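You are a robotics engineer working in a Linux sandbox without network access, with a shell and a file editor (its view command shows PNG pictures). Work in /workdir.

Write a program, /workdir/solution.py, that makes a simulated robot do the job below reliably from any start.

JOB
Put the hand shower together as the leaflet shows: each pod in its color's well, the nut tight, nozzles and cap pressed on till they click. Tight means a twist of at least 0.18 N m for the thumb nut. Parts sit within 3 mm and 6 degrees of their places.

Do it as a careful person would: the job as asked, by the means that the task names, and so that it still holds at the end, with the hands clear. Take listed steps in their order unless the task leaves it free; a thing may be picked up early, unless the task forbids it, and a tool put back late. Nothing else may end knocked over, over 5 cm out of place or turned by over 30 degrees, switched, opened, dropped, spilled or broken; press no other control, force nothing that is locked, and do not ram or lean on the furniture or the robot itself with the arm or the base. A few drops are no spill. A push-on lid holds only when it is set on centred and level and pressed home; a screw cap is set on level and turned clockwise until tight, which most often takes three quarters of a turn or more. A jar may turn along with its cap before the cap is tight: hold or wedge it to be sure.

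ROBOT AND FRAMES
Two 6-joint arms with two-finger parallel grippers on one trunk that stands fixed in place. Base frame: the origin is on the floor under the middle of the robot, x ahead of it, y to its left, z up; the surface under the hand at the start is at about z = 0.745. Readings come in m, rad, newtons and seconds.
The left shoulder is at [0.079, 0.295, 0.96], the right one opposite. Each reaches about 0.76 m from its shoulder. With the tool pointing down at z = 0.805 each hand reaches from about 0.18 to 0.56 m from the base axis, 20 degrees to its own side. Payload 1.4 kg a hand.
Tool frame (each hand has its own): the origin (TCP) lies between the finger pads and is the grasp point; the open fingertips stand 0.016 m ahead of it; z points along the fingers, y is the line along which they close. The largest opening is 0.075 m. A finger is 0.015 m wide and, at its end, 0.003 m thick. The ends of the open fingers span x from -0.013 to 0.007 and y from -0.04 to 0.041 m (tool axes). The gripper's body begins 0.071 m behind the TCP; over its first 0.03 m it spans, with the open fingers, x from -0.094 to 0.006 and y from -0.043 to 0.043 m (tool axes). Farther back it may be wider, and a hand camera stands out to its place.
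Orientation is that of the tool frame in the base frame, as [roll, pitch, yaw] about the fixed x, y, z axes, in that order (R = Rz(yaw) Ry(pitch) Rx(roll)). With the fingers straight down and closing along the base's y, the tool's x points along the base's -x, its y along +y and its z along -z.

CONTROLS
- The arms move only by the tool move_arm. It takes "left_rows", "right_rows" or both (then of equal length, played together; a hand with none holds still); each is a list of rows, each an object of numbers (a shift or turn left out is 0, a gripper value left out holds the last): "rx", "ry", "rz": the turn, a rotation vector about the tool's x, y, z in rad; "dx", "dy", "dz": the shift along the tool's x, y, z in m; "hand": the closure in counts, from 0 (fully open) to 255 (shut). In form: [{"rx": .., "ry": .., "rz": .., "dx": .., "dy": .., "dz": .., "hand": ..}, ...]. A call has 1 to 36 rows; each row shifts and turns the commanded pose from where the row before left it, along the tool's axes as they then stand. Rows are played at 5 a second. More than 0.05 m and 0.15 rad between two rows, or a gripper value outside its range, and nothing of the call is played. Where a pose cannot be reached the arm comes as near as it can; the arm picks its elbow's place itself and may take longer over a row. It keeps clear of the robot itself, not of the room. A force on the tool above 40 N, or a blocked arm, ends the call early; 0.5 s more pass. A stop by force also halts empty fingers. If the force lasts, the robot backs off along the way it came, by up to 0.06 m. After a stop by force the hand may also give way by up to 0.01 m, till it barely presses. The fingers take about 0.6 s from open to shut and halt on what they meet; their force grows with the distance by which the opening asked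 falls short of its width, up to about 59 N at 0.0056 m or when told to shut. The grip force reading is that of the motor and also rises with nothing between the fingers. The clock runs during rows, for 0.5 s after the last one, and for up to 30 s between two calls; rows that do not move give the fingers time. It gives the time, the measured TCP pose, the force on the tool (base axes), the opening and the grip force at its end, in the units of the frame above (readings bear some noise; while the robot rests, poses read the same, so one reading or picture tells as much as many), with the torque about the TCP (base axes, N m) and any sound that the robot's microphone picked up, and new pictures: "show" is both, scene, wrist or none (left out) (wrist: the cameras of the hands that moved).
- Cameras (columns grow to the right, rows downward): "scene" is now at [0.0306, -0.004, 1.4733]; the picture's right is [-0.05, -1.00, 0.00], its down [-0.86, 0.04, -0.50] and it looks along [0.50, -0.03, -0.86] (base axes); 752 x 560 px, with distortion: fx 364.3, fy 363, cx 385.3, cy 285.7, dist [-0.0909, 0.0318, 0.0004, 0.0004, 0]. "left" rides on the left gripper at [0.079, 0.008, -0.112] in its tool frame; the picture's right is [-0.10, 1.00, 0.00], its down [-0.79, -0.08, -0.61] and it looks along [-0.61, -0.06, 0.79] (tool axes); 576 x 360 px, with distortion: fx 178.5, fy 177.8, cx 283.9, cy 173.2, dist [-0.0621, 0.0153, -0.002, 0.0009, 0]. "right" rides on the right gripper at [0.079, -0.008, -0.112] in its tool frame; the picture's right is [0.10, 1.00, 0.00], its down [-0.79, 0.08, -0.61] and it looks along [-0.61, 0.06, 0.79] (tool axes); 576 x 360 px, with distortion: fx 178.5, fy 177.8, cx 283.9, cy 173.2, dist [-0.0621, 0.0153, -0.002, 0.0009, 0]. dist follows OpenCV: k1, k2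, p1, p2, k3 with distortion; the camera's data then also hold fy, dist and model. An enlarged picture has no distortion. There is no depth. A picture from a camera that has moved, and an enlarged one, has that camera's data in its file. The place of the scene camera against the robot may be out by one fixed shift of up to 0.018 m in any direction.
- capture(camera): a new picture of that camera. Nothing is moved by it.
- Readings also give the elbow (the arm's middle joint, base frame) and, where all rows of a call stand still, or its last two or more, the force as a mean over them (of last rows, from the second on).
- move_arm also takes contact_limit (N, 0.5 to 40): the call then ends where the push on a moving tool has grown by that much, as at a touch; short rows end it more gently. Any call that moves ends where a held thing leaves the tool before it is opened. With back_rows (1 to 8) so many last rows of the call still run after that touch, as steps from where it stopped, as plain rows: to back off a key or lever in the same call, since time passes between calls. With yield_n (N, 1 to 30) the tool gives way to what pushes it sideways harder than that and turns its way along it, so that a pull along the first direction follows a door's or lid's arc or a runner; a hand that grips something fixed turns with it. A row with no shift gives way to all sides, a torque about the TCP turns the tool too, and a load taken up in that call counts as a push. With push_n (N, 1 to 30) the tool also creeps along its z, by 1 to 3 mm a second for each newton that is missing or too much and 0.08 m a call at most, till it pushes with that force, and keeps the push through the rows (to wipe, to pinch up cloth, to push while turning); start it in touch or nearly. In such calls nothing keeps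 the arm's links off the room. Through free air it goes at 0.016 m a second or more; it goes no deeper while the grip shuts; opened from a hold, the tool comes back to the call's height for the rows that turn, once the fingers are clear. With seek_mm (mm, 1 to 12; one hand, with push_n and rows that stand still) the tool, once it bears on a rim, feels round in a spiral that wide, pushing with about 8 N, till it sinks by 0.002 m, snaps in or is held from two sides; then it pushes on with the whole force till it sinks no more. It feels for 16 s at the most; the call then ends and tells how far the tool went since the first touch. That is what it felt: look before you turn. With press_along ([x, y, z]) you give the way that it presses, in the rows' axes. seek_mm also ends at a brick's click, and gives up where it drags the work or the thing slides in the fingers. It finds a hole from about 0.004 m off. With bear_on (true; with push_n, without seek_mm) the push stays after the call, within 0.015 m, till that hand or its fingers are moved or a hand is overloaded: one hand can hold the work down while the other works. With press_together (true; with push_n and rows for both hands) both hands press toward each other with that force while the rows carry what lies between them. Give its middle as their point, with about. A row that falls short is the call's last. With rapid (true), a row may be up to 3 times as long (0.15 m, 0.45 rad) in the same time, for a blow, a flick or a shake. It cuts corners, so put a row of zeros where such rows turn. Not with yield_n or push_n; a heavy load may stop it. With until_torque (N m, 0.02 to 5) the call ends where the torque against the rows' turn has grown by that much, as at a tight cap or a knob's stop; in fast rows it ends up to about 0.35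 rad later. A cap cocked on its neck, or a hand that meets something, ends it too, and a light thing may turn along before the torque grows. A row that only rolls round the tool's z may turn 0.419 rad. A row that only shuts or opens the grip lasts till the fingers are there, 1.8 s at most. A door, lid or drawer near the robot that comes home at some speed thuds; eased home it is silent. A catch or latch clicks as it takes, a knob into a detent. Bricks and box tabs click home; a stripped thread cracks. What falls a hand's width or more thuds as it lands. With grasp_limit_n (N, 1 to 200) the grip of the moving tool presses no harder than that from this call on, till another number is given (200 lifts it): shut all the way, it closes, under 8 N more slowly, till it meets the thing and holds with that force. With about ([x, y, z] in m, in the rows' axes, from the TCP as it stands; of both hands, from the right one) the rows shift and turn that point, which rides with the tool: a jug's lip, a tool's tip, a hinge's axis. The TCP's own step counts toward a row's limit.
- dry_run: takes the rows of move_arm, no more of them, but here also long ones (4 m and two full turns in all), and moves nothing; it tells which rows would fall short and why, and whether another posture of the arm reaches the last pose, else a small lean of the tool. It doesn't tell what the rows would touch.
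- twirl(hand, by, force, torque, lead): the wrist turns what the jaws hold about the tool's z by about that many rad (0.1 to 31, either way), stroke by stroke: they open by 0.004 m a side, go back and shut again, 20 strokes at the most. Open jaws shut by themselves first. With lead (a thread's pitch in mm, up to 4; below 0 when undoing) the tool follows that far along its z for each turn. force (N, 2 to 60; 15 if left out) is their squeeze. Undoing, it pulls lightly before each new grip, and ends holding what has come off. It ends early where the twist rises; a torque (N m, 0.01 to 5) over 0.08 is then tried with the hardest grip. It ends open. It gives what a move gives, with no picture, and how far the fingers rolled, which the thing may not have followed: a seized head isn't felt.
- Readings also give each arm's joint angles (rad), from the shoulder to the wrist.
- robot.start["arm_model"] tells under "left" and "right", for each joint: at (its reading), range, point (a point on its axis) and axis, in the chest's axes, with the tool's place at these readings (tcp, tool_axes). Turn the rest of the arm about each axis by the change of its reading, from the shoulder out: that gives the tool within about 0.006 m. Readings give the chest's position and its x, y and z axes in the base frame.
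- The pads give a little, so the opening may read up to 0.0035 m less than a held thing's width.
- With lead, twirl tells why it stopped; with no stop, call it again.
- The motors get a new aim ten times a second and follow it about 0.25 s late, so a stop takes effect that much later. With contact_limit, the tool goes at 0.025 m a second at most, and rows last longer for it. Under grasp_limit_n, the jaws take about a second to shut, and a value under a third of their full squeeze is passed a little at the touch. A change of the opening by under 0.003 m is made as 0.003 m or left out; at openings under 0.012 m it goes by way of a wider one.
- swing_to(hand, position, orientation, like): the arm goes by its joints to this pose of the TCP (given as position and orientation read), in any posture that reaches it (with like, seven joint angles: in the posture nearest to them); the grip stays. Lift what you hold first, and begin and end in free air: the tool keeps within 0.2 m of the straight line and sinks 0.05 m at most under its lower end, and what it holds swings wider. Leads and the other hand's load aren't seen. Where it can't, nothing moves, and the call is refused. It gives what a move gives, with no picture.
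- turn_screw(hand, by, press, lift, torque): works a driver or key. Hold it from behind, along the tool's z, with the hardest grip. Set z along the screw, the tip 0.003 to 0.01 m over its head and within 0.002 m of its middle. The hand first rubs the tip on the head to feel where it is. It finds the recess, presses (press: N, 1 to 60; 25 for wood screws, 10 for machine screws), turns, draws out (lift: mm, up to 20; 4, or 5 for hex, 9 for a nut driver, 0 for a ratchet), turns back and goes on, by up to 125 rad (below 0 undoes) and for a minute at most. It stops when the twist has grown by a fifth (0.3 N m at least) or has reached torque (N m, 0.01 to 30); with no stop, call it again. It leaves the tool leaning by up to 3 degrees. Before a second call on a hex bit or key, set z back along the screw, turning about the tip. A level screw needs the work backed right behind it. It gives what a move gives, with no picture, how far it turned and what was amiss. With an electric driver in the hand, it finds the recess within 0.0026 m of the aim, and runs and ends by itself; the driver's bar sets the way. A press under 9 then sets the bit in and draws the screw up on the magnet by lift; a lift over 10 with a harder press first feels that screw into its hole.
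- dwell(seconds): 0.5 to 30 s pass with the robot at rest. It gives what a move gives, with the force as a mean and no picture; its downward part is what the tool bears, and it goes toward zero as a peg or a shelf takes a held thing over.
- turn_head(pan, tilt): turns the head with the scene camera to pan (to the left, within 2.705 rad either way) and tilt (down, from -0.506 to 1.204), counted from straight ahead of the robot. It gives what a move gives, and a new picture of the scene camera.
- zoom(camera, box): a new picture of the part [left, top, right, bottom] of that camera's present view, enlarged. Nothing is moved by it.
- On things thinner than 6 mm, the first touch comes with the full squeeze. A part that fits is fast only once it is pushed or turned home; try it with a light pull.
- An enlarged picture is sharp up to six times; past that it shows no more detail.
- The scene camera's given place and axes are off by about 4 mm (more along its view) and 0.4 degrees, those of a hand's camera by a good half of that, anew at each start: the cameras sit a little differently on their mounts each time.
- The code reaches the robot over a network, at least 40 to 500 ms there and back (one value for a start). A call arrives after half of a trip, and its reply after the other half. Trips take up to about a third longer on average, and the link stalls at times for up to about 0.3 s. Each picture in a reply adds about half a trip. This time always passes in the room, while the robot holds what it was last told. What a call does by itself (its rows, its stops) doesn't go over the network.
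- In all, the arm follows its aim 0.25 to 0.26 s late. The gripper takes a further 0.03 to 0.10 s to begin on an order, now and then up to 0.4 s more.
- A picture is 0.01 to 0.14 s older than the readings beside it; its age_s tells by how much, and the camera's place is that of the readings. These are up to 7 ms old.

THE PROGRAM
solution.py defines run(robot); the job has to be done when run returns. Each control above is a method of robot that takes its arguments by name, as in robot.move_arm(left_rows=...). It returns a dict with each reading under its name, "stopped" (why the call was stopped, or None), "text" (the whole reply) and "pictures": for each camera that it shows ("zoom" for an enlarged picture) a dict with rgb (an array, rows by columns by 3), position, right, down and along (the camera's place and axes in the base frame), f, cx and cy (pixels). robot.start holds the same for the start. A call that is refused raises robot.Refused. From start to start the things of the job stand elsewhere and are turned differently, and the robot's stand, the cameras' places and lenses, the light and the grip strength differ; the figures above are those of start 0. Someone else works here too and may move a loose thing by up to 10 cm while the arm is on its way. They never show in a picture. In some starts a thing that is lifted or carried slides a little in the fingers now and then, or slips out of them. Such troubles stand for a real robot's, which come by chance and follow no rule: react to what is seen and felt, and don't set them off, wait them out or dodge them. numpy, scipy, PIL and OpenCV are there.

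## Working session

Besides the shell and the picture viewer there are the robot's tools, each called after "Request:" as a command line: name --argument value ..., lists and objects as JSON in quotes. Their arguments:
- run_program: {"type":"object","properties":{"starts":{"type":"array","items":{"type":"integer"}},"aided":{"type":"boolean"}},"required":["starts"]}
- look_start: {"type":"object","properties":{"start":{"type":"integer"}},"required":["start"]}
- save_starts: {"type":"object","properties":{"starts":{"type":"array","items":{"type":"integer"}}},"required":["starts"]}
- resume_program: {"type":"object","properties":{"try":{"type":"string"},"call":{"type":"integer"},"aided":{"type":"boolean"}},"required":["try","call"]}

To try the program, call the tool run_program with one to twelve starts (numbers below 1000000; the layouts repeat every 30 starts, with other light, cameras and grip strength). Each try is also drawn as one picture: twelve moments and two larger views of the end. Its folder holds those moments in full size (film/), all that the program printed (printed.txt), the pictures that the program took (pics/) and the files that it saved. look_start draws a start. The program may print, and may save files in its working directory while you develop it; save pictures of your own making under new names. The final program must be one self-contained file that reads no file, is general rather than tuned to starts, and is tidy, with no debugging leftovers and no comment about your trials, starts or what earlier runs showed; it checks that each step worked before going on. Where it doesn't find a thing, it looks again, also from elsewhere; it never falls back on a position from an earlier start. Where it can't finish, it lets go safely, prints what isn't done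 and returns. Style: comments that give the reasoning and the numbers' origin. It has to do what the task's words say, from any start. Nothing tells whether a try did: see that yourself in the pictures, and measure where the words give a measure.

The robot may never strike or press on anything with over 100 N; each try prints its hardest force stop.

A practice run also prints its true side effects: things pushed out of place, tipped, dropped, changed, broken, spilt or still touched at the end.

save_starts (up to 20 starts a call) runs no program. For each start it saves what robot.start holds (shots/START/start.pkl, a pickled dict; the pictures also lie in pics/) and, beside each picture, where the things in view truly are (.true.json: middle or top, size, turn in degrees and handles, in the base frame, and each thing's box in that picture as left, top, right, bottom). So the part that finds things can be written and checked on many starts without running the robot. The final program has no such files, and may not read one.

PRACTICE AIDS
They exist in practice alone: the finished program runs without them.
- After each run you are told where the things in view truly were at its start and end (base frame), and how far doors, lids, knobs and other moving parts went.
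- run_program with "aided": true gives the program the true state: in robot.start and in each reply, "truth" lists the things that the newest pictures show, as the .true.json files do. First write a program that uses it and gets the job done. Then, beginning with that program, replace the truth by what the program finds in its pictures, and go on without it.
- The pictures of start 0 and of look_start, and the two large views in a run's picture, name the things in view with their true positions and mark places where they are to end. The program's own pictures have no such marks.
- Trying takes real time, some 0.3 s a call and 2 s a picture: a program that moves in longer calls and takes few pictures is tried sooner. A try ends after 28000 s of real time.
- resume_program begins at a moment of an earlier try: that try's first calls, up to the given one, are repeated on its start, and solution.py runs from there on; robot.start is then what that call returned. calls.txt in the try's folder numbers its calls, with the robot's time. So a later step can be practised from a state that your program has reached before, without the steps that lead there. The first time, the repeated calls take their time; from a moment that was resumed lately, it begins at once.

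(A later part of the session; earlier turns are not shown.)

Request:
run_program --starts '[212,213,214,215,216,217,218,219,220,221,222,224]'

```text
start 212: the program ran to its end; ended at 935 s after 483 calls; force stops 0; side effects: none; picture: runs/043_start212/film.png
truly, at the start (base frame, m): hand shower body middle [0.515, -0.021, 0.783], turned -84.0 degrees; white filter pod middle [0.273, 0.134, 0.758], turned 12.0 degrees; black filter pod middle [0.251, -0.074, 0.758], turned -8.0 degrees; orange filter pod middle [0.353, 0.454, 0.758], turned -110.0 degrees; spacer ring middle [0.533, 0.233, 0.754], turned 104.0 degrees; spreader plate middle [0.275, 0.234, 0.754], turned 96.0 degrees; rotor middle [0.525, 0.426, 0.752], turned 5.0 degrees; face plate middle [0.527, -0.282, 0.76], turned -180.0 degrees; spray nozzle middle [0.298, -0.046, 0.754], turned 163.0 degrees; spray nozzle middle [0.364, -0.276, 0.754], turned 62.0 degrees; spray nozzle middle [0.354, 0.128, 0.754], turned 104.0 degrees; spray nozzle middle [0.356, -0.207, 0.754], turned 27.0 degrees; thumb nut middle [0.396, -0.022, 0.754], turned -5.0 degrees; center cap middle [0.26, -0.235, 0.752], turned -161.0 degrees
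truly, at the end (base frame, m): hand shower body middle [0.337, -0.01, 0.783], turned -67.0 degrees; white filter pod middle [0.332, 0.07, 0.764], turned 57.0 degrees; black filter pod middle [0.285, 0.076, 0.764], turned 22.0 degrees; orange filter pod middle [0.304, 0.031, 0.764], turned 131.0 degrees; spacer ring middle [0.307, 0.059, 0.771], turned 87.0 degrees; spreader plate middle [0.307, 0.059, 0.786], turned 67.0 degrees; face plate middle [0.307, 0.059, 0.796], turned -157.0 degrees; spray nozzle middle [0.275, 0.045, 0.802], turned 148.0 degrees; spray nozzle middle [0.34, 0.072, 0.802], turned 33.0 degrees; spray nozzle middle [0.294, 0.091, 0.802], turned 14.0 degrees; spray nozzle middle [0.321, 0.026, 0.802], turned 43.0 degrees; thumb nut middle [0.307, 0.059, 0.82], turned -21.0 degrees; center cap middle [0.307, 0.059, 0.831], turned -56.0 degrees; glass shade middle [0.32, -0.595, 0.775], turned -73.0 degrees; glass shade middle [0.495, -0.535, 0.775], turned -90.0 degrees
The thumb nut is tight: 0.34 N m.
The nozzle has clicked.
The nozzle has clicked.
The nozzle has clicked.
The nozzle has clicked.
The cap has clicked.
The hand shower is assembled.

start 213: the program ran to its end; ended at 978 s after 511 calls; force stops 0; side effects: none; picture: runs/043_start213/film.png
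truly, at the start (base frame, m): hand shower body middle [0.576, 0.008, 0.783], turned -91.0 degrees; white filter pod middle [0.409, 0.122, 0.758], turned -150.0 degrees; black filter pod middle [0.422, 0.004, 0.758], turned 140.0 degrees; orange filter pod middle [0.421, 0.341, 0.758], turned -110.0 degrees; spacer ring middle [0.527, 0.233, 0.754], turned -30.0 degrees; spreader plate middle [0.46, 0.436, 0.754], turned 53.0 degrees; rotor middle [0.305, 0.173, 0.752], turned -123.0 degrees; face plate middle [0.662, -0.241, 0.76], turned -175.0 degrees; spray nozzle middle [0.384, -0.136, 0.754], turned 162.0 degrees; spray nozzle middle [0.481, -0.142, 0.754], turned 57.0 degrees; spray nozzle middle [0.365, -0.019, 0.754], turned -41.0 degrees; spray nozzle middle [0.464, -0.055, 0.754], turned -108.0 degrees; thumb nut middle [0.299, 0.082, 0.754], turned -128.0 degrees; center cap middle [0.338, -0.069, 0.752], turned 128.0 degrees; glass shade middle [0.37, -0.595, 0.775], turned -73.0 degrees; glass shade middle [0.545, -0.535, 0.775], turned -90.0 degrees
truly, at the end (base frame, m): hand shower body middle [0.287, 0.009, 0.783], turned -107.0 degrees; white filter pod middle [0.336, 0.072, 0.764], turned -149.0 degrees; black filter pod middle [0.304, 0.108, 0.764], turned 65.0 degrees; orange filter pod middle [0.289, 0.061, 0.764], turned -80.0 degrees; spacer ring middle [0.309, 0.081, 0.771], turned -72.0 degrees; spreader plate middle [0.31, 0.081, 0.786], turned -9.0 degrees; rotor middle [0.31, 0.081, 0.787], turned -86.0 degrees; face plate middle [0.309, 0.08, 0.796], turned -107.0 degrees; spray nozzle middle [0.299, 0.047, 0.801], turned -153.0 degrees; spray nozzle middle [0.343, 0.07, 0.802], turned -3.0 degrees; spray nozzle middle [0.319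, 0.114, 0.802], turned -10.0 degrees; spray nozzle middle [0.276, 0.09, 0.802], turned -108.0 degrees; thumb nut middle [0.309, 0.08, 0.82], turned -146.0 degrees; center cap middle [0.309, 0.08, 0.831], turned 173.0 degrees; glass shade middle [0.37, -0.595, 0.775], turned -73.0 degrees
The thumb nut is tight: 0.35 N m.
The nozzle has clicked.
The nozzle has clicked.
The nozzle has clicked.
The nozzle has clicked.
The cap has clicked.
The hand shower is assembled.

start 214: the program ran to its end; ended at 1104 s after 515 calls; force stops 0; side effects: none; picture: runs/043_start214/film.png
truly, at the start (base frame, m): hand shower body middle [0.559, -0.088, 0.783], turned -96.0 degrees; white filter pod middle [0.447, 0.175, 0.758], turned 75.0 degrees; black filter pod middle [0.347, -0.023, 0.758], turned 151.0 degrees; orange filter pod middle [0.366, 0.034, 0.758], turned 61.0 degrees; spacer ring middle [0.576, 0.172, 0.754], turned -127.0 degrees; spreader plate middle [0.4, 0.288, 0.754], turned -154.0 degrees; rotor middle [0.515, 0.309, 0.752], turned -78.0 degrees; face plate middle [0.571, -0.405, 0.76], turned -28.0 degrees; spray nozzle middle [0.42, 0.083, 0.754], turned -26.0 degrees; spray nozzle middle [0.393, -0.257, 0.754], turned -145.0 degrees; spray nozzle middle [0.4, -0.206, 0.754], turned 70.0 degrees; spray nozzle middle [0.406, -0.332, 0.754], turned 138.0 degrees; thumb nut middle [0.456, -0.246, 0.754], turned 124.0 degrees; center cap middle [0.443, -0.094, 0.752], turned 124.0 degrees; glass shade middle [0.42, -0.695, 0.775], turned -73.0 degrees
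truly, at the end (base frame, m): hand shower body middle [0.353, -0.1, 0.783], turned -94.0 degrees; white filter pod middle [0.385, -0.027, 0.764], turned 107.0 degrees; black filter pod middle [0.345, 0.0, 0.764], turned 137.0 degrees; orange filter pod middle [0.342, -0.048, 0.764], turned -28.0 degrees; spacer ring middle [0.358, -0.026, 0.771], turned -113.0 degrees; spreader plate middle [0.357, -0.025, 0.786], turned 162.0 degrees; rotor middle [0.357, -0.025, 0.787], turned -123.0 degrees; face plate middle [0.358, -0.025, 0.796], turned -5.0 degrees; spray nozzle middle [0.361, 0.01, 0.802], turned 49.0 degrees; spray nozzle middle [0.355, -0.06, 0.802], turned 155.0 degrees; spray nozzle middle [0.323, -0.022, 0.802], turned 55.0 degrees; spray nozzle middle [0.393, -0.028, 0.802], turned -177.0 degrees; thumb nut middle [0.358, -0.025, 0.82], turned 154.0 degrees; center cap middle [0.358, -0.025, 0.831], turned 139.0 degrees; glass shade middle [0.42, -0.695, 0.775], turned -73.0 degrees
The thumb nut is tight: 0.31 N m.
The nozzle has clicked.
The nozzle has clicked.
The nozzle has clicked.
The nozzle has clicked.
The cap has clicked.
The hand shower is assembled.

start 215: the program ran to its end; ended at 1124 s after 505 calls; force stops 0; side effects: none; picture: runs/043_start215/film.png
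truly, at the start (base frame, m): hand shower body middle [0.466, -0.054, 0.783], turned -99.0 degrees; white filter pod middle [0.358, 0.397, 0.758], turned 104.0 degrees; black filter pod middle [0.262, -0.125, 0.758], turned 135.0 degrees; orange filter pod middle [0.272, 0.378, 0.758], turned -178.0 degrees; spacer ring middle [0.277, 0.124, 0.754], turned 126.0 degrees; spreader plate middle [0.383, 0.272, 0.754], turned 6.0 degrees; rotor middle [0.574, 0.266, 0.752], turned 173.0 degrees; face plate middle [0.544, -0.451, 0.76], turned 84.0 degrees; spray nozzle middle [0.317, -0.047, 0.754], turned 175.0 degrees; spray nozzle middle [0.436, 0.146, 0.754], turned -12.0 degrees; spray nozzle middle [0.327, -0.192, 0.754], turned -35.0 degrees; spray nozzle middle [0.243, -0.429, 0.754], turned -73.0 degrees; thumb nut middle [0.378, -0.222, 0.754], turned 83.0 degrees; center cap middle [0.301, -0.252, 0.752], turned -120.0 degrees; leaflet middle [0.667, -0.038, 0.878], turned -92.0 degrees
truly, at the end (base frame, m): hand shower body middle [0.367, -0.03, 0.783], turned -92.0 degrees; white filter pod middle [0.396, 0.043, 0.764], turned 74.0 degrees; black filter pod middle [0.356, 0.069, 0.764], turned 76.0 degrees; orange filter pod middle [0.354, 0.021, 0.764], turned 61.0 degrees; spacer ring middle [0.368, 0.045, 0.771], turned 128.0 degrees; spreader plate middle [0.368, 0.045, 0.786], turned -28.0 degrees; rotor middle [0.368, 0.044, 0.787], turned 38.0 degrees; face plate middle [0.369, 0.045, 0.796], turned 179.0 degrees; spray nozzle middle [0.334, 0.045, 0.801], turned 86.0 degrees; spray nozzle middle [0.369, 0.01, 0.801], turned -43.0 degrees; spray nozzle middle [0.404, 0.044, 0.801], turned -107.0 degrees; spray nozzle middle [0.369, 0.08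, 0.801], turned 91.0 degrees; thumb nut middle [0.369, 0.044, 0.82], turned 49.0 degrees; center cap middle [0.369, 0.044, 0.831], turned 28.0 degrees; glass shade middle [0.32, -0.695, 0.775], turned -73.0 degrees; glass shade middle [0.495, -0.635, 0.775], turned -90.0 degrees
The thumb nut is tight: 0.34 N m.
The nozzle has clicked.
The nozzle has clicked.
The nozzle has clicked.
The nozzle has clicked.
Trouble: stopped in row 5 (right hand): the held thing left the tool; the commanded pose is now the measured one.
The cap has clicked.
The hand shower is assembled.

start 216: the program ran to its end; ended at 1183 s after 576 calls; force stops 0; side effects: none; picture: runs/043_start216/film.png
truly, at the start (base frame, m): hand shower body middle [0.545, -0.064, 0.783], turned -79.0 degrees; white filter pod middle [0.38, 0.321, 0.758], turned 102.0 degrees; black filter pod middle [0.469, 0.134, 0.758], turned -38.0 degrees; orange filter pod middle [0.37, 0.098, 0.758], turned 67.0 degrees; spacer ring middle [0.597, 0.17, 0.754], turned 28.0 degrees; spreader plate middle [0.708, 0.38, 0.754], turned 117.0 degrees; rotor middle [0.428, 0.412, 0.752], turned -58.0 degrees; face plate middle [0.625, -0.378, 0.76], turned -79.0 degrees; spray nozzle middle [0.506, -0.259, 0.754], turned 19.0 degrees; spray nozzle middle [0.432, -0.007, 0.754], turned -176.0 degrees; spray nozzle middle [0.668, -0.014, 0.754], turned 107.0 degrees; spray nozzle middle [0.557, -0.252, 0.754], turned -21.0 degrees; thumb nut middle [0.386, -0.22, 0.754], turned -71.0 degrees; center cap middle [0.377, -0.345, 0.752], turned -19.0 degrees; glass shade middle [0.42, -0.645, 0.775], turned -73.0 degrees; glass shade middle [0.595, -0.585, 0.775], turned -90.0 degrees
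truly, at the end (base frame, m): hand shower body middle [0.377, -0.13, 0.783], turned -64.0 degrees; white filter pod middle [0.369, -0.051, 0.764], turned 140.0 degrees; black filter pod middle [0.321, -0.048, 0.764], turned -46.0 degrees; orange filter pod middle [0.342, -0.092, 0.764], turned 10.0 degrees; spacer ring middle [0.344, -0.064, 0.771], turned -67.0 degrees; rotor middle [0.343, -0.064, 0.787], turned -44.0 degrees; face plate middle [0.344, -0.064, 0.796], turned -66.0 degrees; spray nozzle middle [0.33, -0.032, 0.802], turned 93.0 degrees; spray nozzle middle [0.376, -0.049, 0.801], turned -131.0 degrees; spray nozzle middle [0.358, -0.095, 0.801], turned 107.0 degrees; spray nozzle middle [0.312, -0.078, 0.802], turned -82.0 degrees; thumb nut middle [0.344, -0.063, 0.82], turned -56.0 degrees; center cap middle [0.344, -0.063, 0.831], turned 26.0 degrees; glass shade middle [0.42, -0.645, 0.775], turned -73.0 degrees
The thumb nut is tight: 0.31 N m.
The nozzle has clicked.
The nozzle has clicked.
The nozzle has clicked.
The nozzle has clicked.
The cap has clicked.
The hand shower is assembled.

start 217: the program ran to its end; ended at 1100 s after 547 calls; force stops 0; side effects: none; picture: runs/043_start217/film.png
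truly, at the start (base frame, m): hand shower body middle [0.498, -0.218, 0.783], turned -88.0 degrees; white filter pod middle [0.571, 0.184, 0.758], turned 135.0 degrees; black filter pod middle [0.387, 0.183, 0.758], turned 178.0 degrees; orange filter pod middle [0.41, 0.1, 0.758], turned 76.0 degrees; spacer ring middle [0.543, 0.023, 0.754], turned 122.0 degrees; spreader plate middle [0.425, 0.295, 0.754], turned 103.0 degrees; rotor middle [0.336, -0.029, 0.752], turned -24.0 degrees; face plate middle [0.41, -0.475, 0.76], turned -133.0 degrees; spray nozzle middle [0.342, 0.109, 0.754], turned -178.0 degrees; spray nozzle middle [0.283, -0.102, 0.754], turned -37.0 degrees; spray nozzle middle [0.653, -0.376, 0.754], turned -86.0 degrees; spray nozzle middle [0.587, -0.218, 0.754], turned 82.0 degrees; thumb nut middle [0.405, -0.18, 0.754], turned -27.0 degrees; center cap middle [0.306, -0.268, 0.752], turned -137.0 degrees
truly, at the end (base frame, m): hand shower body middle [0.335, -0.072, 0.783], turned -91.0 degrees; black filter pod middle [0.323, 0.027, 0.764], turned 148.0 degrees; orange filter pod middle [0.322, -0.022, 0.764], turned 0.0 degrees; spacer ring middle [0.336, 0.002, 0.771], turned 2.0 degrees; spreader plate middle [0.336, 0.002, 0.786], turned 56.0 degrees; rotor middle [0.336, 0.003, 0.787], turned -38.0 degrees; face plate middle [0.336, 0.002, 0.796], turned -91.0 degrees; spray nozzle middle [0.337, 0.037, 0.802], turned -102.0 degrees; spray nozzle middle [0.301, 0.003, 0.802], turned 68.0 degrees; spray nozzle middle [0.371, 0.002, 0.801], turned -20.0 degrees; spray nozzle middle [0.336, -0.033, 0.802], turned 22.0 degrees; thumb nut middle [0.336, 0.002, 0.82], turned -15.0 degrees; center cap middle [0.336, 0.002, 0.831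], turned -107.0 degrees; glass shade middle [0.37, -0.795, 0.775], turned -73.0 degrees
The thumb nut is tight: 0.35 N m.
The nozzle has clicked.
The nozzle has clicked.
The nozzle has clicked.
The nozzle has clicked.
The cap has clicked.
The hand shower is assembled.

start 218: the program ran to its end; ended at 1347 s after 581 calls; force stops 0; side effects: none; picture: runs/043_start218/film.png
truly, at the start (base frame, m): hand shower body middle [0.549, -0.041, 0.783], turned 84.0 degrees; white filter pod middle [0.434, -0.15, 0.758], turned -148.0 degrees; black filter pod middle [0.289, -0.216, 0.758], turned -141.0 degrees; orange filter pod middle [0.413, 0.002, 0.758], turned 94.0 degrees; spacer ring middle [0.544, 0.203, 0.754], turned -150.0 degrees; spreader plate middle [0.624, 0.352, 0.754], turned 115.0 degrees; rotor middle [0.413, 0.178, 0.752], turned 135.0 degrees; face plate middle [0.448, -0.276, 0.76], turned -84.0 degrees; spray nozzle middle [0.354, -0.002, 0.754], turned -76.0 degrees; spray nozzle middle [0.353, 0.106, 0.754], turned 44.0 degrees; spray nozzle middle [0.604, -0.346, 0.754], turned -66.0 degrees; spray nozzle middle [0.304, -0.031, 0.754], turned -97.0 degrees; thumb nut middle [0.406, -0.095, 0.754], turned 155.0 degrees; center cap middle [0.367, -0.164, 0.752], turned -65.0 degrees
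truly, at the end (base frame, m): hand shower body middle [0.304, 0.149, 0.783], turned 87.0 degrees; white filter pod middle [0.272, 0.076, 0.764], turned 1.0 degrees; black filter pod middle [0.313, 0.05, 0.764], turned -36.0 degrees; orange filter pod middle [0.315, 0.099, 0.764], turned -178.0 degrees; spacer ring middle [0.299, 0.074, 0.771], turned -168.0 degrees; rotor middle [0.299, 0.075, 0.787], turned 101.0 degrees; face plate middle [0.3, 0.075, 0.796], turned -93.0 degrees; spray nozzle middle [0.335, 0.073, 0.801], turned -76.0 degrees; spray nozzle middle [0.265, 0.076, 0.802], turned 107.0 degrees; spray nozzle middle [0.298, 0.04, 0.801], turned -81.0 degrees; spray nozzle middle [0.302, 0.109, 0.802], turned 8.0 degrees; thumb nut middle [0.3, 0.074, 0.82], turned 92.0 degrees; center cap middle [0.3, 0.074, 0.831], turned -127.0 degrees; glass shade middle [0.37, -0.695, 0.775], turned -73.0 degrees
Trouble: stopped in row 6 (left hand): the held thing left the tool; the commanded pose is now the measured one.
Trouble: the left arm cannot reach that far.
The thumb nut is tight: 0.36 N m.
The nozzle has clicked.
The nozzle has clicked.
The nozzle has clicked.
The nozzle has clicked.
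The cap has clicked.
The hand shower is assembled.

start 219: the program ran to its end; ended at 1336 s after 795 calls; force stops 0; side effects: none; picture: runs/043_start219/film.png
truly, at the start (base frame, m): hand shower body middle [0.462, -0.106, 0.783], turned -99.0 degrees; white filter pod middle [0.558, 0.304, 0.758], turned -170.0 degrees; black filter pod middle [0.495, 0.187, 0.758], turned 93.0 degrees; orange filter pod middle [0.307, -0.086, 0.758], turned -137.0 degrees; spacer ring middle [0.394, 0.125, 0.754], turned 169.0 degrees; spreader plate middle [0.357, 0.356, 0.754], turned 163.0 degrees; rotor middle [0.247, 0.171, 0.752], turned 99.0 degrees; face plate middle [0.513, -0.363, 0.76], turned 99.0 degrees; spray nozzle middle [0.32, -0.003, 0.754], turned -56.0 degrees; spray nozzle middle [0.263, -0.422, 0.754], turned -44.0 degrees; spray nozzle middle [0.28, 0.04, 0.754], turned 7.0 degrees; spray nozzle middle [0.277, -0.186, 0.754], turned -53.0 degrees; thumb nut middle [0.319, -0.235, 0.754], turned -15.0 degrees; center cap middle [0.571, -0.005, 0.752], turned 165.0 degrees
truly, at the end (base frame, m): hand shower body middle [0.395, -0.126, 0.783], turned -91.0 degrees; white filter pod middle [0.424, -0.053, 0.764], turned -179.0 degrees; black filter pod middle [0.514, 0.285, 0.758], turned 164.0 degrees; orange filter pod middle [0.307, -0.086, 0.758], turned -137.0 degrees; spacer ring middle [0.394, 0.125, 0.754], turned 169.0 degrees; spreader plate middle [0.357, 0.356, 0.754], turned 163.0 degrees; rotor middle [0.247, 0.171, 0.752], turned 99.0 degrees; face plate middle [0.513, -0.363, 0.76], turned 99.0 degrees; spray nozzle middle [0.32, -0.003, 0.754], turned -56.0 degrees; spray nozzle middle [0.263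, -0.422, 0.754], turned -44.0 degrees; spray nozzle middle [0.28, 0.04, 0.754], turned 7.0 degrees; spray nozzle middle [0.277, -0.186, 0.754], turned -53.0 degrees; thumb nut middle [0.319, -0.235, 0.754], turned -15.0 degrees; center cap middle [0.571, -0.005, 0.752], turned 165.0 degrees; glass shade middle [0.32, -0.695, 0.775], turned -73.0 degrees; glass shade middle [0.495, -0.635, 0.775], turned -90.0 degrees
Trouble: stopped in row 7 (left hand): the held thing left the tool; the commanded pose is now the measured one.
Trouble: the white pod is not where it was.
Trouble: the white pod is not where it was.
Trouble: the white pod is not where it was.
Seen: the white pod lies 0 degrees from upright.
Trouble: stopped in row 6 (left hand): the held thing left the tool; the commanded pose is now the measured one.
Seen: the white pod lies 0 degrees from upright.
Trouble: the white pod does not go home.
Seen: the white pod lies 0 degrees from upright.
Trouble: the white pod does not go home.
Seen: the white pod lies 0 degrees from upright.
Trouble: the white pod does not go home.
Seen: the white pod lies 0 degrees from upright.
Trouble: the white pod does not go home.
Seen: the white pod lies 0 degrees from upright.
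Trouble: the white pod does not go home.
Not done: white pod, black pod, orange pod, spacer ring, spreader plate, rotor, face plate, thumb nut, nozzle, nozzle, nozzle, nozzle, cap, tightening the nut

start 220: the program ran to its end; ended at 1107 s after 573 calls; force stops 0; side effects: none; picture: runs/043_start220/film.png
truly, at the start (base frame, m): hand shower body middle [0.506, -0.032, 0.783], turned 95.0 degrees; white filter pod middle [0.318, 0.251, 0.758], turned -112.0 degrees; black filter pod middle [0.524, 0.19, 0.758], turned -77.0 degrees; orange filter pod middle [0.322, 0.098, 0.758], turned -105.0 degrees; spacer ring middle [0.592, 0.299, 0.754], turned -116.0 degrees; spreader plate middle [0.375, 0.427, 0.754], turned -59.0 degrees; rotor middle [0.303, 0.182, 0.752], turned -157.0 degrees; face plate middle [0.508, -0.261, 0.76], turned -143.0 degrees; spray nozzle middle [0.39, 0.051, 0.754], turned 174.0 degrees; spray nozzle middle [0.303, -0.252, 0.754], turned 15.0 degrees; spray nozzle middle [0.62, -0.03, 0.754], turned -87.0 degrees; spray nozzle middle [0.382, -0.302, 0.754], turned 60.0 degrees; thumb nut middle [0.381, -0.027, 0.754], turned -105.0 degrees; center cap middle [0.543, -0.373, 0.752], turned 143.0 degrees
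truly, at the end (base frame, m): hand shower body middle [0.301, -0.022, 0.783], turned 101.0 degrees; white filter pod middle [0.289, -0.101, 0.764], turned 103.0 degrees; orange filter pod middle [0.324, -0.069, 0.764], turned -137.0 degrees; spacer ring middle [0.316, -0.095, 0.771], turned -131.0 degrees; spreader plate middle [0.316, -0.095, 0.786], turned -46.0 degrees; rotor middle [0.317, -0.096, 0.787], turned -81.0 degrees; face plate middle [0.316, -0.096, 0.796], turned -82.0 degrees; spray nozzle middle [0.311, -0.061, 0.802], turned -110.0 degrees; spray nozzle middle [0.281, -0.1, 0.802], turned 49.0 degrees; spray nozzle middle [0.35, -0.091, 0.801], turned -74.0 degrees; spray nozzle middle [0.321, -0.13, 0.802], turned 75.0 degrees; thumb nut middle [0.316, -0.096, 0.82], turned -119.0 degrees; center cap middle [0.316, -0.096, 0.831], turned 128.0 degrees; glass shade middle [0.37, -0.645, 0.775], turned -73.0 degrees
Trouble: the body is not where it was.
The thumb nut is tight: 0.30 N m.
The nozzle has clicked.
Trouble: the nozzle has shifted in the fingers.
The nozzle has clicked.
The nozzle has clicked.
The nozzle has clicked.
The cap has clicked.
The hand shower is assembled.

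start 221: the program ran to its end; ended at 1399 s after 608 calls; force stops 0; side effects: none; picture: runs/043_start221/film.png
truly, at the start (base frame, m): hand shower body middle [0.54, -0.004, 0.783], turned -85.0 degrees; white filter pod middle [0.55, 0.426, 0.758], turned 102.0 degrees; black filter pod middle [0.428, -0.062, 0.758], turned 167.0 degrees; orange filter pod middle [0.376, 0.457, 0.758], turned -179.0 degrees; spacer ring middle [0.603, 0.268, 0.754], turned 102.0 degrees; spreader plate middle [0.687, 0.41, 0.754], turned 153.0 degrees; rotor middle [0.42, 0.128, 0.752], turned -116.0 degrees; face plate middle [0.691, -0.272, 0.76], turned -97.0 degrees; spray nozzle middle [0.639, -0.104, 0.754], turned -89.0 degrees; spray nozzle middle [0.358, 0.076, 0.754], turned -108.0 degrees; spray nozzle middle [0.429, -0.277, 0.754], turned -109.0 degrees; spray nozzle middle [0.358, -0.175, 0.754], turned -34.0 degrees; thumb nut middle [0.338, -0.081, 0.754], turned -12.0 degrees; center cap middle [0.408, 0.004, 0.752], turned -176.0 degrees; glass shade middle [0.42, -0.595, 0.775], turned -73.0 degrees; glass shade middle [0.595, -0.535, 0.775], turned -90.0 degrees
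truly, at the end (base frame, m): hand shower body middle [0.371, -0.051, 0.783], turned -78.0 degrees; black filter pod middle [0.336, 0.043, 0.764], turned 139.0 degrees; orange filter pod middle [0.347, -0.005, 0.764], turned 30.0 degrees; spacer ring middle [0.355, 0.022, 0.771], turned -32.0 degrees; spreader plate middle [0.355, 0.022, 0.786], turned 92.0 degrees; rotor middle [0.354, 0.022, 0.787], turned -131.0 degrees; face plate middle [0.356, 0.022, 0.796], turned -81.0 degrees; spray nozzle middle [0.39, 0.027, 0.801], turned -46.0 degrees; spray nozzle middle [0.35, 0.056, 0.802], turned -62.0 degrees; spray nozzle middle [0.361, -0.013, 0.802], turned -20.0 degrees; spray nozzle middle [0.321, 0.016, 0.801], turned -75.0 degrees; thumb nut middle [0.356, 0.022, 0.82], turned 34.0 degrees; center cap middle [0.356, 0.022, 0.831], turned -112.0 degrees; glass shade middle [0.42, -0.595, 0.775], turned -73.0 degrees
Trouble: the black pod is not where it was.
The thumb nut is tight: 0.39 N m.
The nozzle has clicked.
The nozzle has clicked.
The nozzle has clicked.
The nozzle has clicked.
The cap has clicked.
The hand shower is assembled.

start 222: the program ran to its end; ended at 2234 s after 821 calls; force stops 0; side effects: none; picture: runs/043_start222/film.png
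truly, at the start (base frame, m): hand shower body middle [0.555, -0.039, 0.783], turned -84.0 degrees; white filter pod middle [0.558, 0.336, 0.758], turned 62.0 degrees; black filter pod middle [0.472, 0.403, 0.758], turned -104.0 degrees; orange filter pod middle [0.437, 0.154, 0.758], turned 84.0 degrees; spacer ring middle [0.569, 0.222, 0.754], turned -131.0 degrees; spreader plate middle [0.795, 0.325, 0.754], turned -20.0 degrees; rotor middle [0.421, 0.294, 0.752], turned -99.0 degrees; face plate middle [0.623, -0.37, 0.76], turned -25.0 degrees; spray nozzle middle [0.423, 0.093, 0.754], turned 58.0 degrees; spray nozzle middle [0.405, -0.08, 0.754], turned -147.0 degrees; spray nozzle middle [0.741, -0.045, 0.754], turned 11.0 degrees; spray nozzle middle [0.4, -0.03, 0.754], turned -21.0 degrees; thumb nut middle [0.525, -0.208, 0.754], turned -100.0 degrees; center cap middle [0.588, -0.241, 0.752], turned -79.0 degrees
truly, at the end (base frame, m): hand shower body middle [0.435, -0.012, 0.783], turned -68.0 degrees; white filter pod middle [0.433, 0.068, 0.764], turned 180.0 degrees; black filter pod middle [0.386, 0.074, 0.764], turned -165.0 degrees; orange filter pod middle [0.403, 0.03, 0.764], turned 7.0 degrees; spacer ring middle [0.408, 0.057, 0.771], turned 153.0 degrees; spreader plate middle [0.407, 0.057, 0.786], turned -85.0 degrees; rotor middle [0.406, 0.057, 0.787], turned -129.0 degrees; face plate middle [0.407, 0.057, 0.796], turned -67.0 degrees; spray nozzle middle [0.375, 0.044, 0.802], turned 102.0 degrees; spray nozzle middle [0.394, 0.089, 0.802], turned 80.0 degrees; spray nozzle middle [0.421, 0.025, 0.802], turned 160.0 degrees; spray nozzle middle [0.44, 0.071, 0.802], turned 174.0 degrees; thumb nut middle [0.407, 0.057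, 0.82], turned 104.0 degrees; center cap middle [0.407, 0.057, 0.831], turned -34.0 degrees; glass shade middle [0.47, -0.645, 0.775], turned -73.0 degrees
Trouble: the body is not where it was.
The thumb nut is tight: 0.35 N m.
The nozzle has clicked.
The nozzle has clicked.
The nozzle has clicked.
Trouble: the nozzle is not where it was.
Trouble: the right arm cannot reach that far.
Seen: the nozzle lies 180 degrees from upright.
Trouble: the nozzle is not in the fingers.
Seen: the nozzle lies 180 degrees from upright.
Trouble: stopped in row 1 (right hand): the held thing left the tool; the commanded pose is now the measured one.
Seen: the nozzle lies 180 degrees from upright.
Trouble: stopped in row 4 (right hand): the held thing left the tool; the commanded pose is now the measured one.
Seen: the nozzle lies 180 degrees from upright.
The nozzle has clicked.
The cap has clicked.
The hand shower is assembled.

start 224: the program ran to its end; ended at 1194 s after 547 calls; force stops 0; side effects: none; picture: runs/043_start224/film.png
truly, at the start (base frame, m): hand shower body middle [0.543, -0.168, 0.783], turned -98.0 degrees; white filter pod middle [0.483, 0.207, 0.758], turned -113.0 degrees; black filter pod middle [0.344, -0.207, 0.758], turned -91.0 degrees; orange filter pod middle [0.384, 0.08, 0.758], turned -99.0 degrees; spacer ring middle [0.548, 0.063, 0.754], turned -119.0 degrees; spreader plate middle [0.586, 0.245, 0.754], turned -178.0 degrees; rotor middle [0.362, -0.057, 0.752], turned -158.0 degrees; face plate middle [0.547, -0.402, 0.76], turned -40.0 degrees; spray nozzle middle [0.384, -0.356, 0.754], turned 93.0 degrees; spray nozzle middle [0.402, -0.234, 0.754], turned -171.0 degrees; spray nozzle middle [0.404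, -0.437, 0.754], turned -179.0 degrees; spray nozzle middle [0.411, -0.284, 0.754], turned -10.0 degrees; thumb nut middle [0.349, -0.437, 0.754], turned 4.0 degrees; center cap middle [0.349, -0.506, 0.752], turned -110.0 degrees
truly, at the end (base frame, m): hand shower body middle [0.286, -0.116, 0.783], turned -101.0 degrees; white filter pod middle [0.327, -0.048, 0.764], turned -103.0 degrees; black filter pod middle [0.291, -0.016, 0.764], turned -17.0 degrees; orange filter pod middle [0.282, -0.063, 0.764], turned 152.0 degrees; spacer ring middle [0.3, -0.042, 0.771], turned 120.0 degrees; spreader plate middle [0.3, -0.043, 0.786], turned 167.0 degrees; rotor middle [0.301, -0.042, 0.787], turned -160.0 degrees; face plate middle [0.3, -0.043, 0.796], turned -99.0 degrees; spray nozzle middle [0.266, -0.037, 0.802], turned 93.0 degrees; spray nozzle middle [0.335, -0.048, 0.802], turned -141.0 degrees; spray nozzle middle [0.295, -0.077, 0.802], turned -73.0 degrees; spray nozzle middle [0.306, -0.008, 0.802], turned 35.0 degrees; thumb nut middle [0.3, -0.043, 0.82], turned 66.0 degrees; center cap middle [0.3, -0.043, 0.831], turned -35.0 degrees; glass shade middle [0.37, -0.795, 0.775], turned -73.0 degrees
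The thumb nut is tight: 0.31 N m.
The nozzle has clicked.
The nozzle has clicked.
The nozzle has clicked.
The nozzle has clicked.
The cap has clicked.
The hand shower is assembled.
```

View /workdir/runs/043_start219/film.png

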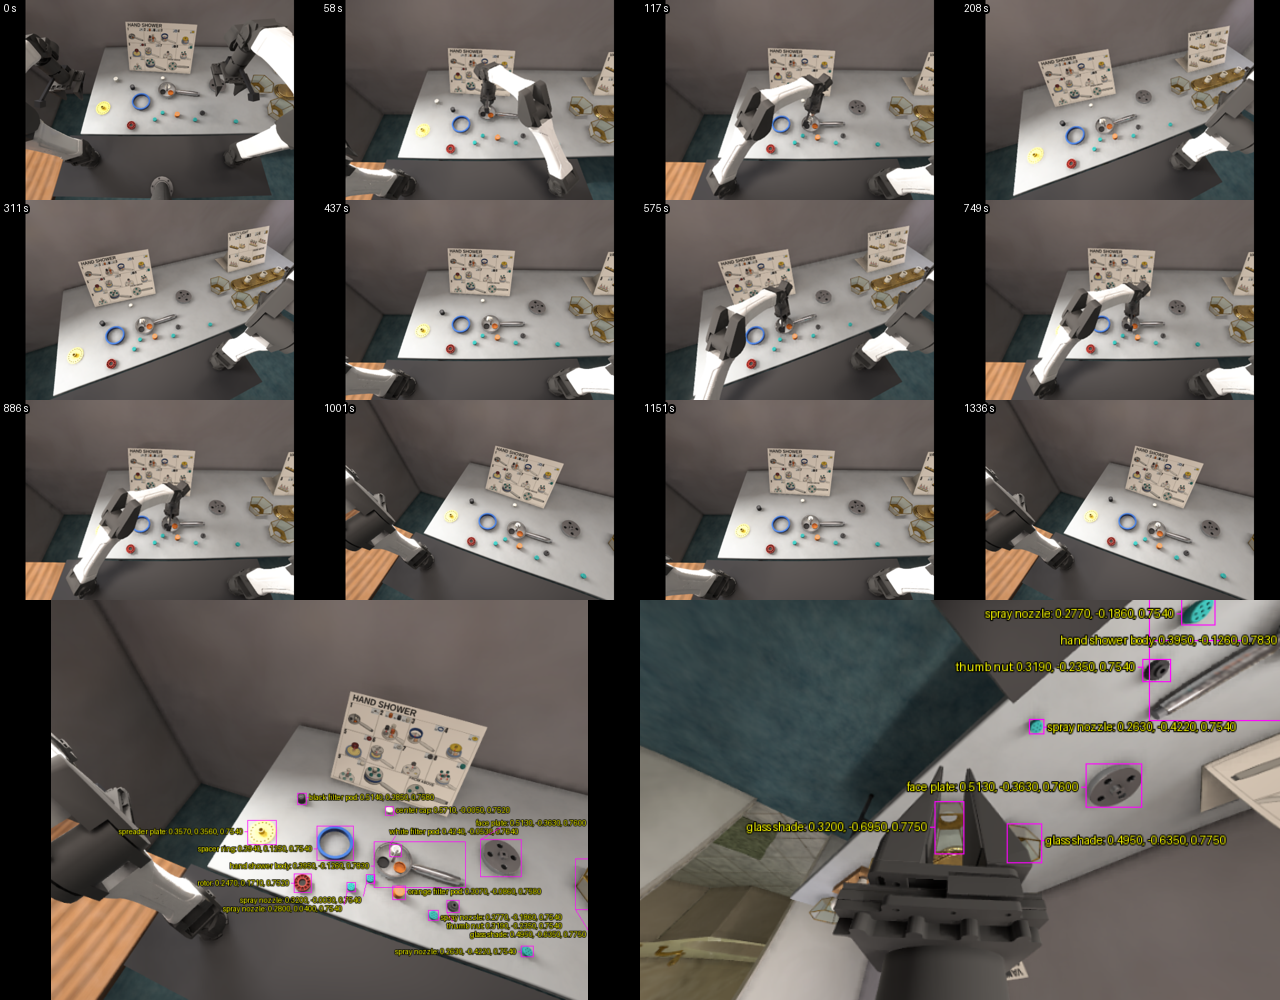

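```bash
cd /workdir && cut -c1-170 runs/043_start219/calls.txt | sed -n 1,260p | grep -v zoom | head -150; ls runs/043_start219/pics | wc -l; ls runs/043_start219/pics | head -5; ls dev
```

```text
1 3.2 s move_arm
2 6.6 s move_arm
3 7.8 s turn_head
10 20.4 s swing_to
11 27.0 s move_arm
12 27.8 s move_arm
14 29.3 s move_arm
16 36.8 s move_arm
17 37.9 s turn_head
24 51.2 s swing_to
25 57.8 s move_arm
26 58.6 s move_arm
28 62.5 s move_arm
30 66.4 s move_arm
31 68.4 s move_arm
33 71.0 s move_arm
35 74.9 s move_arm
36 76.1 s move_arm
37 78.2 s move_arm
39 80.4 s move_arm
41 82.5 s move_arm
42 83.9 s move_arm
43 84.7 s move_arm
44 85.7 s move_arm
45 88.1 s move_arm
47 95.5 s move_arm
48 96.3 s swing_to
49 101.7 s move_arm
50 102.5 s move_arm
52 103.8 s move_arm
54 106.6 s move_arm
56 109.1 s move_arm
58 110.7 s move_arm
59 112.7 s move_arm
61 117.0 s move_arm
64 120.0 s move_arm
65 120.8 s swing_to
66 121.6 s move_arm
67 122.6 s move_arm
68 124.8 s move_arm
69 132.0 s move_arm
70 133.1 s turn_head
77 145.4 s turn_head
87 157.0 s turn_head
97 169.3 s swing_to
98 175.1 s move_arm
99 175.2 s capture
109 193.7 s move_arm
110 194.7 s move_arm
112 198.4 s move_arm
113 199.4 s move_arm
114 201.8 s move_arm
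115 208.1 s move_arm
116 209.4 s turn_head
123 221.7 s turn_head
133 233.8 s turn_head
143 247.4 s swing_to
144 253.2 s move_arm
145 253.3 s capture
155 271.4 s move_arm
156 272.4 s move_arm
158 275.7 s move_arm
159 276.5 s move_arm
160 279.1 s move_arm
161 285.5 s move_arm
162 286.9 s turn_head
169 299.0 s turn_head
179 311.1 s turn_head
189 323.5 s swing_to
190 329.1 s move_arm
191 329.2 s capture
201 349.2 s move_arm
202 350.2 s move_arm
204 354.5 s move_arm
205 355.5 s move_arm
206 357.9 s move_arm
207 363.4 s move_arm
208 364.7 s turn_head
215 376.3 s turn_head
225 387.6 s turn_head
235 403.6 s swing_to
236 408.8 s move_arm
237 409.8 s move_arm
239 416.7 s move_arm
240 417.5 s move_arm
242 420.3 s move_arm
244 423.8 s move_arm
245 425.0 s move_arm
246 426.6 s move_arm
247 427.4 s swing_to
248 428.2 s move_arm
249 429.2 s move_arm
250 431.4 s move_arm
251 435.8 s move_arm
252 437.1 s turn_head
259 449.0 s turn_head
914
000_left.json
000_left.png
000_right.json
000_right.png
000_scene.json
an1.py
an2.py
an3.py
an4.py
approaches.pkl
c1.py
c2.py
c3.py
c4.py
c5.py
c6.py
c7.py
c8.py
e20.py
e21.py
e22.py
e25.py
e26.py
e30.py
e31.py
e32.py
e40.py
e41.py
e42.py
ed.py
exp1.py
exp2.py
exp3.py
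exp4.py
exp5.py
exp6.py
exp7.py
f1.py
g1.py
g2.py
g3.py
g4.py
g5.py
g6.py
g7.py
g8.py
g_body.py
geo2.py
h1.py
h2.py
h3.py
h4.py
h5.py
heldnuts.pkl
i1.py
i2.py
i3.py
i4.py
j1.py
j2.py
j3.py
j4.py
j5.py
j6.py
k1.py
k2.py
l1.py
l2.py
l3.py
lib.py
m1.py
m2.py
m3.py
m4.py
m5.py
mock.py
nuts.pkl
offplan.py
s1.py
s2.py
s3.py
s4.py
s5.py
show.py
trace.py
```

```bash
cd /workdir && sed -n 46,70p runs/043_start219/calls.txt; ls runs/043_start219/pics | grep png | sed -n 18,60p | tr '\n' ' '; cat dev/show.py; sed -n 1,200p dev/trace.py
```

```text
46 88.2 s zoom
47 95.5 s move_arm
48 96.3 s swing_to
49 101.7 s move_arm
50 102.5 s move_arm
51 102.6 s zoom
52 103.8 s move_arm
53 103.9 s zoom
54 106.6 s move_arm
55 106.7 s zoom
56 109.1 s move_arm
57 109.2 s zoom
58 110.7 s move_arm
59 112.7 s move_arm
60 112.8 s zoom
61 117.0 s move_arm
62 117.1 s zoom
63 117.4 s zoom
64 120.0 s move_arm
65 120.8 s swing_to
66 121.6 s move_arm
67 122.6 s move_arm
68 124.8 s move_arm
69 132.0 s move_arm
70 133.1 s turn_head
026_zoom.png 027_zoom.png 033_zoom.png 035_zoom.png 039_zoom.png 041_zoom.png 046_zoom.png 049_zoom.png 056_zoom.png 063_zoom.png 065_zoom.png 067_zoom.png 070_zoom.png 073_zoom.png 076_zoom.png 077_zoom.png 086_scene.png 087_zoom.png 088_zoom.png 089_zoom.png 090_zoom.png 091_zoom.png 092_zoom.png 093_scene.png 094_zoom.png 095_zoom.png 096_zoom.png 097_zoom.png 098_zoom.png 099_zoom.png 100_zoom.png 101_zoom.png 102_zoom.png 103_scene.png 104_zoom.png 105_zoom.png 106_zoom.png 107_zoom.png 108_zoom.png 109_zoom.png 110_zoom.png 111_zoom.png 112_zoom.png import sys,pickle,numpy as np,cv2
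# show.py out cols scale crop(x0,y0,x1,y1|-) pkl...
out,cols,sc,crop=sys.argv[1],int(sys.argv[2]),float(sys.argv[3]),sys.argv[4]
ims=[]
for f in sys.argv[5:]:
    im=pickle.load(open(f,'rb'))['rgb'] if f.endswith('pkl') else cv2.imread(f)[...,::-1]
    if crop!='-': x0,y0,x1,y1=map(int,crop.split(','));im=im[y0:y1,x0:x1]
    if not f.endswith('jpg'): im=np.clip(255*(im/255.)**0.7,0,255).astype(np.uint8)
    ims.append(cv2.resize(im,None,fx=sc,fy=sc,interpolation=cv2.INTER_CUBIC if sc>1 else cv2.INTER_AREA))
h=max(i.shape[0] for i in ims);w=max(i.shape[1] for i in ims);W=np.zeros((h*((len(ims)+cols-1)//cols),w*cols,3),np.uint8)
for k,i in enumerate(ims): W[h*(k//cols):,w*(k%cols):][:i.shape[0],:i.shape[1]]=i
cv2.imwrite(out,W[...,::-1])
import re,copy,pickle,os,time,functools,traceback
np.set_printoptions(precision=1,suppress=True,linewidth=200,floatmode='fixed')
_log=open('log.txt','w',buffering=1);_state=dict(calls=0,clock=0,pics=0,depth=0,truth=None)
os.makedirs('fit',exist_ok=True)
def say(*a): print('%3d %5.0f'%(_state['calls'],_state['clock']),' '*_state['depth'],*a,file=_log)
class Spy:
    def __init__(s,r): s._r=r;s.start=r.start;s.Refused=r.Refused
    def __getattr__(s,n):
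        f=getattr(s._r,n)
        def g(**k):
            r=f(**k);_state['calls']+=1;_state['clock']=r.get('clock',_state['clock'])
            if r.get('truth'): _state['truth']=r['truth']
            if r.get('pictures'): _state['pics']+=1
            if r.get('stopped'): say('STOPPED',r['stopped'])
            if r.get('heard') and n in ('zoom','capture'): say('HEARD in',n,r['heard'])
            odd=[l for l in r['text'].splitlines() if not re.match(r'(left|right)(_(position|orientation|force|mean force|wrist_torque|width|grip_force|joint angles|elbow):| joints allow)|clock|chest|head |truth|stops so far|picture',l)] if n not in('zoom','capture') else []
            if odd: say('TEXT',n,odd,[k for k in r if not k.startswith(('left','right','clock','chest','head ','stopped','text','pictures','heard'))])
            return r
        return g
def short(v):
    if isinstance(v,Hand): return v.side
    if isinstance(v,Part): return '%s@%s%s'%(v.kind.name,v.xy*1e3,'/%d'%v.tilt if v.tilt else '')
    if isinstance(v,Kind): return v.name
    if isinstance(v,Seat): return v.kind.name
    if isinstance(v,Target): return 'T%s/%d'%(v.xy*1e3,v.tilt)
    if isinstance(v,np.ndarray) and v.shape==(4,4): return str((v[:3,3]-[0,0,TABLE])*1e3)
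    if isinstance(v,np.ndarray) and v.ndim==1 and len(v)<4 and abs(v).max()<1: return str(v*1e3)
    if isinstance(v,float): return '%.4g'%v
    if isinstance(v,(list,tuple)): return '('+','.join(short(x) for x in v[:4])+')'
    return str(v)[:40]
def traced(cls,names,after=None):
    for n in names.split():
        if not hasattr(cls,n): continue
        def mk(f,n):
            @functools.wraps(f)
            def g(self,*a,**k):
                if not after: say(n,*map(short,a))
                _state['depth']+=1
                try: r=f(self,*a,**k)
                except Exception as e:
                    _state['depth']-=1;say('!!',n,repr(e)[:150]);raise
                _state['depth']-=1
                if after: say(n,*after(self,a,r))
                return r
            return g
        setattr(cls,n,mk(getattr(cls,n),n))
def handstate(h):
    r=h.reply;s='tcp%s'%((h.true[:3,3]-[0,0,TABLE])*1e3)
    if h.held: s+=' foot%s lean %.1f'%((h.carried[:3,3]-[0,0,TABLE])*1e3,lean(h.carried)/DEG)
    return s+' F%s Mz %.2f w %.1f'%(np.array(r.get(h.side+'_mean force',r[h.side+'_force'])),r[h.side+'_wrist_torque'][2],h.width*1e3)
_fit=Picture.fit
def fit(self,shape,pose_of,cov,hidden=None,blind=None,**k):
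    m=_fit(self,shape,pose_of,cov,hidden,blind,**k);_state['match']=m
    if self.size[0]<1000 and not _state.get('quiet'):
        if not hasattr(self,'im'): self.im=np.clip(255*(self.rgb/255.)**0.7,0,255).astype(np.uint8);self.n=0;self.name='fit/%03d'%_state['calls'];self.rec=[]
        T=pose_of(m.x);P,D=shape.edges(inverse(T)[:3,3])
        if hidden is not None: P=P[~hidden(T,P)]
        col=[(0,255,0),(255,0,255),(255,255,0),(0,255,255)][self.n%4]
        for u in self.project(apply(T,P))[::2]: cv2.circle(self.im,tuple(int(round(a*16)) for a in u),10,col,-1,cv2.LINE_AA,4)
        cv2.putText(self.im,'%s q%.2f'%(self.name[4:],m.quality),(4,14+14*self.n),0,0.45,col,1,cv2.LINE_AA);self.n+=1
        cv2.imwrite(self.name+'.jpg',self.im[...,::-1],[cv2.IMWRITE_JPEG_QUALITY,92])
        self.rec.append(dict(T=T,x=m.x,cov=cov,q=m.quality,T0=pose_of(0*m.x),hand=_state.get('hand')))
        pickle.dump(dict(pic=_state['pics'],f=self.focal,c=self.centre,rgb=self.rgb.astype(np.uint8),rec=self.rec,truth=_state['truth']),open(self.name+'.pkl','wb'))
    return m
Picture.fit=fit
_stances=Part.stances
_rec=Hand.recognise
def recognise(self,picture,part):
    _state['quiet']=1
    try: return _rec(self,picture,part)
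    finally: _state['quiet']=0
Hand.recognise=recognise
_screens=Hand.screens
def screens(self,picture,with_held,**k):
    _state['hand']=dict(side=self.side,width=self.width,mount=self.mount,grip=self.grip,held=self.held and self.held.kind.name,true=self.true,with_held=with_held)
    return _screens(self,picture,with_held,**k)
Hand.screens=screens
def _view(s): cv2.imwrite('fit/view%03d.jpg'%_state['calls'],s.rgb[...,::-1].astype(np.uint8));return ''
def _m(): m=_state['match'];return 'q%.2f'%m.quality
traced(Job,'survey register approach take put ferry place_body assemble slides_home clicks_home peek tighten drag erect withdraw tamp')
traced(Hand,'inspect',lambda s,a,r:(a[2].kind.name,_m(),_state['match'].x*[1e3,1e3,1e3,1/DEG],'model h %.1f'%a[2].height))
traced(Overview,'find',lambda s,a,r:(_view(s),len(r),*map(short,r)))
traced(Job,'travel',lambda s,a,r:(a[0].side,'to',short(a[1]),handstate(a[0])))
traced(Hand,'move',lambda s,a,r:('to',short(a[-1]),handstate(s)))
traced(Hand,'inch',lambda s,a,r:(a[0]*1e3,handstate(s)))
traced(Hand,'shut press twist stir dip',lambda s,a,r:(*map(short,a),handstate(s)))
traced(Hand,'recognise',lambda s,a,r:(r,a[1].tilt,'%.0f'%(a[1].yaw/DEG)))
traced(Picture,'busyness',lambda s,a,r:(a[1],'%.2f'%r))
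traced(Job,'gauge',lambda s,a,r:(r[0]*1e3,'h %.1f'%(r[1]*1e3),handstate(a[0])))
traced(Hand,'calibrate',lambda s,a,r:(_m(),_state['match'].x*1e3))
traced(Hand,'measure',lambda s,a,r:(a[1].kind.name,_m(),'dx',_state['match'].x*[1e3,1e3,1/DEG,1e3,1e3,1e3,1/DEG,1/DEG,1/DEG],'at',a[1].xy*1e3,'%.1f'%(a[1].yaw/DEG),'err',s.error*[1e3,1e3,1e3,1/DEG,1/DEG,1/DEG]))
traced(Hand,'feel',lambda s,a,r:(_m(),'dx',_state['match'].x*np.repeat([1e3,1/DEG],3),'grip',s.grip[:3,3]*1e3))
_moves=[];_follow=Arm.follow
def follow(self,path,settle=True,**o):
    if 1: return _follow(self,path,settle,**o)
    d=dict(side=self.side,q0=self.q,aim0=self.aim,path=np.array(path),aims=self.leads(path),settle=settle,held=getattr(self,'held',None) and self.held.kind.name,call=_state['calls'])
    _follow(self,path,settle,**o);d.update(q=self.q,J=self.jacobian);_moves.append(d);pickle.dump(_moves,open('moves.pkl','wb'))
Arm.follow=follow
_KINDS=[SHOWER,*PODS,SPACER,PLATE,WHEEL,FRONT,THUMB,SPRAY,COVER]
def _enc(v,memo):
    if isinstance(v,Kind): return ('K',_KINDS.index(v))
    if isinstance(v,Hand) and memo.get('top'): return ('H',v.side)
    if isinstance(v,(Part,Shape,Table,Seat)):
        if id(v) in memo: return ('R',id(v))
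        memo[id(v)]=1;return ('O',type(v).__name__,id(v),{k:_enc(x,memo) for k,x in vars(v).items()})
    if isinstance(v,(list,tuple,set)): return ('L',type(v).__name__,[_enc(x,memo) for x in v])
    if isinstance(v,dict): return ('D',[(_enc(k,memo),_enc(x,memo)) for k,x in v.items()])
    return ('V',v)
def _dec(e,memo):
    t=e[0]
    if t=='K': return _KINDS[e[1]]
    if t=='H': return memo[e[1]]
    if t=='R': return memo[e[1]]
    if t=='O':
        o=object.__new__(globals()[e[1]]);memo[e[2]]=o;e[1]=='Part' and setattr(o,'tilt',0);vars(o).update({k:_dec(x,memo) for k,x in e[3].items()});return o
    if t=='L': return dict(list=list,tuple=tuple,set=set)[e[1]](_dec(x,memo) for x in e[2])
    if t=='D': return {_dec(k,memo):_dec(x,memo) for k,x in e[1]}
    return e[1]
def checkpoint(job,tag=''):
    memo=dict(top=1);st={k:v for k,v in job.robot.start.items() if k!='pictures'}
    st['pictures']={c:{**p,'rgb':np.zeros((*p['rgb'].shape[:2],0))} for c,p in job.robot.start['pictures'].items()}
    job.table.inland=job.table.inland.astype(np.float16);d=dict(start=st,job={k:_enc(v,memo) for k,v in vars(job).items() if k not in('robot','hands','planner','scout')},
      hands=[{k:_enc(v,memo) for k,v in vars(h).items() if k not in('robot','reply','chain','lens')} for h in job.hands])
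    pickle.dump(d,open('ck_%d.pkl'%_state['calls'],'wb'));say('CHECKPOINT',tag)
def restore(robot,path):
    d=pickle.load(open(path,'rb'));spy=Spy(robot);spy.start=d['start'];job=Job(spy);memo={h.side:h for h in job.hands}
    for k,e in d['job'].items():
        v=_dec(e,memo)
        if k=='table': vars(job.table).update(vars(v))
        else: setattr(job,k,v)
    r=spy.dwell(seconds=0.5)
    for h,hd in zip(job.hands,d['hands']): vars(h).update({k:_dec(e,memo) for k,e in hd.items()});h.read(r)
    return job


_persist=Job.persist
def persist(self,step):
    _persist(self,step);checkpoint(self,step.__name__+' '+(self.seats[-1].kind.name if self.seats else ''))
Job.persist=persist
def print(*a,file=None):
    import builtins
    if file is None: say('PRINT',*a)
    builtins.print(*a,file=file)
_run=run
def run(robot):
    try: _run(Spy(robot))
    except Exception: say(traceback.format_exc()[-900:]);raise
```

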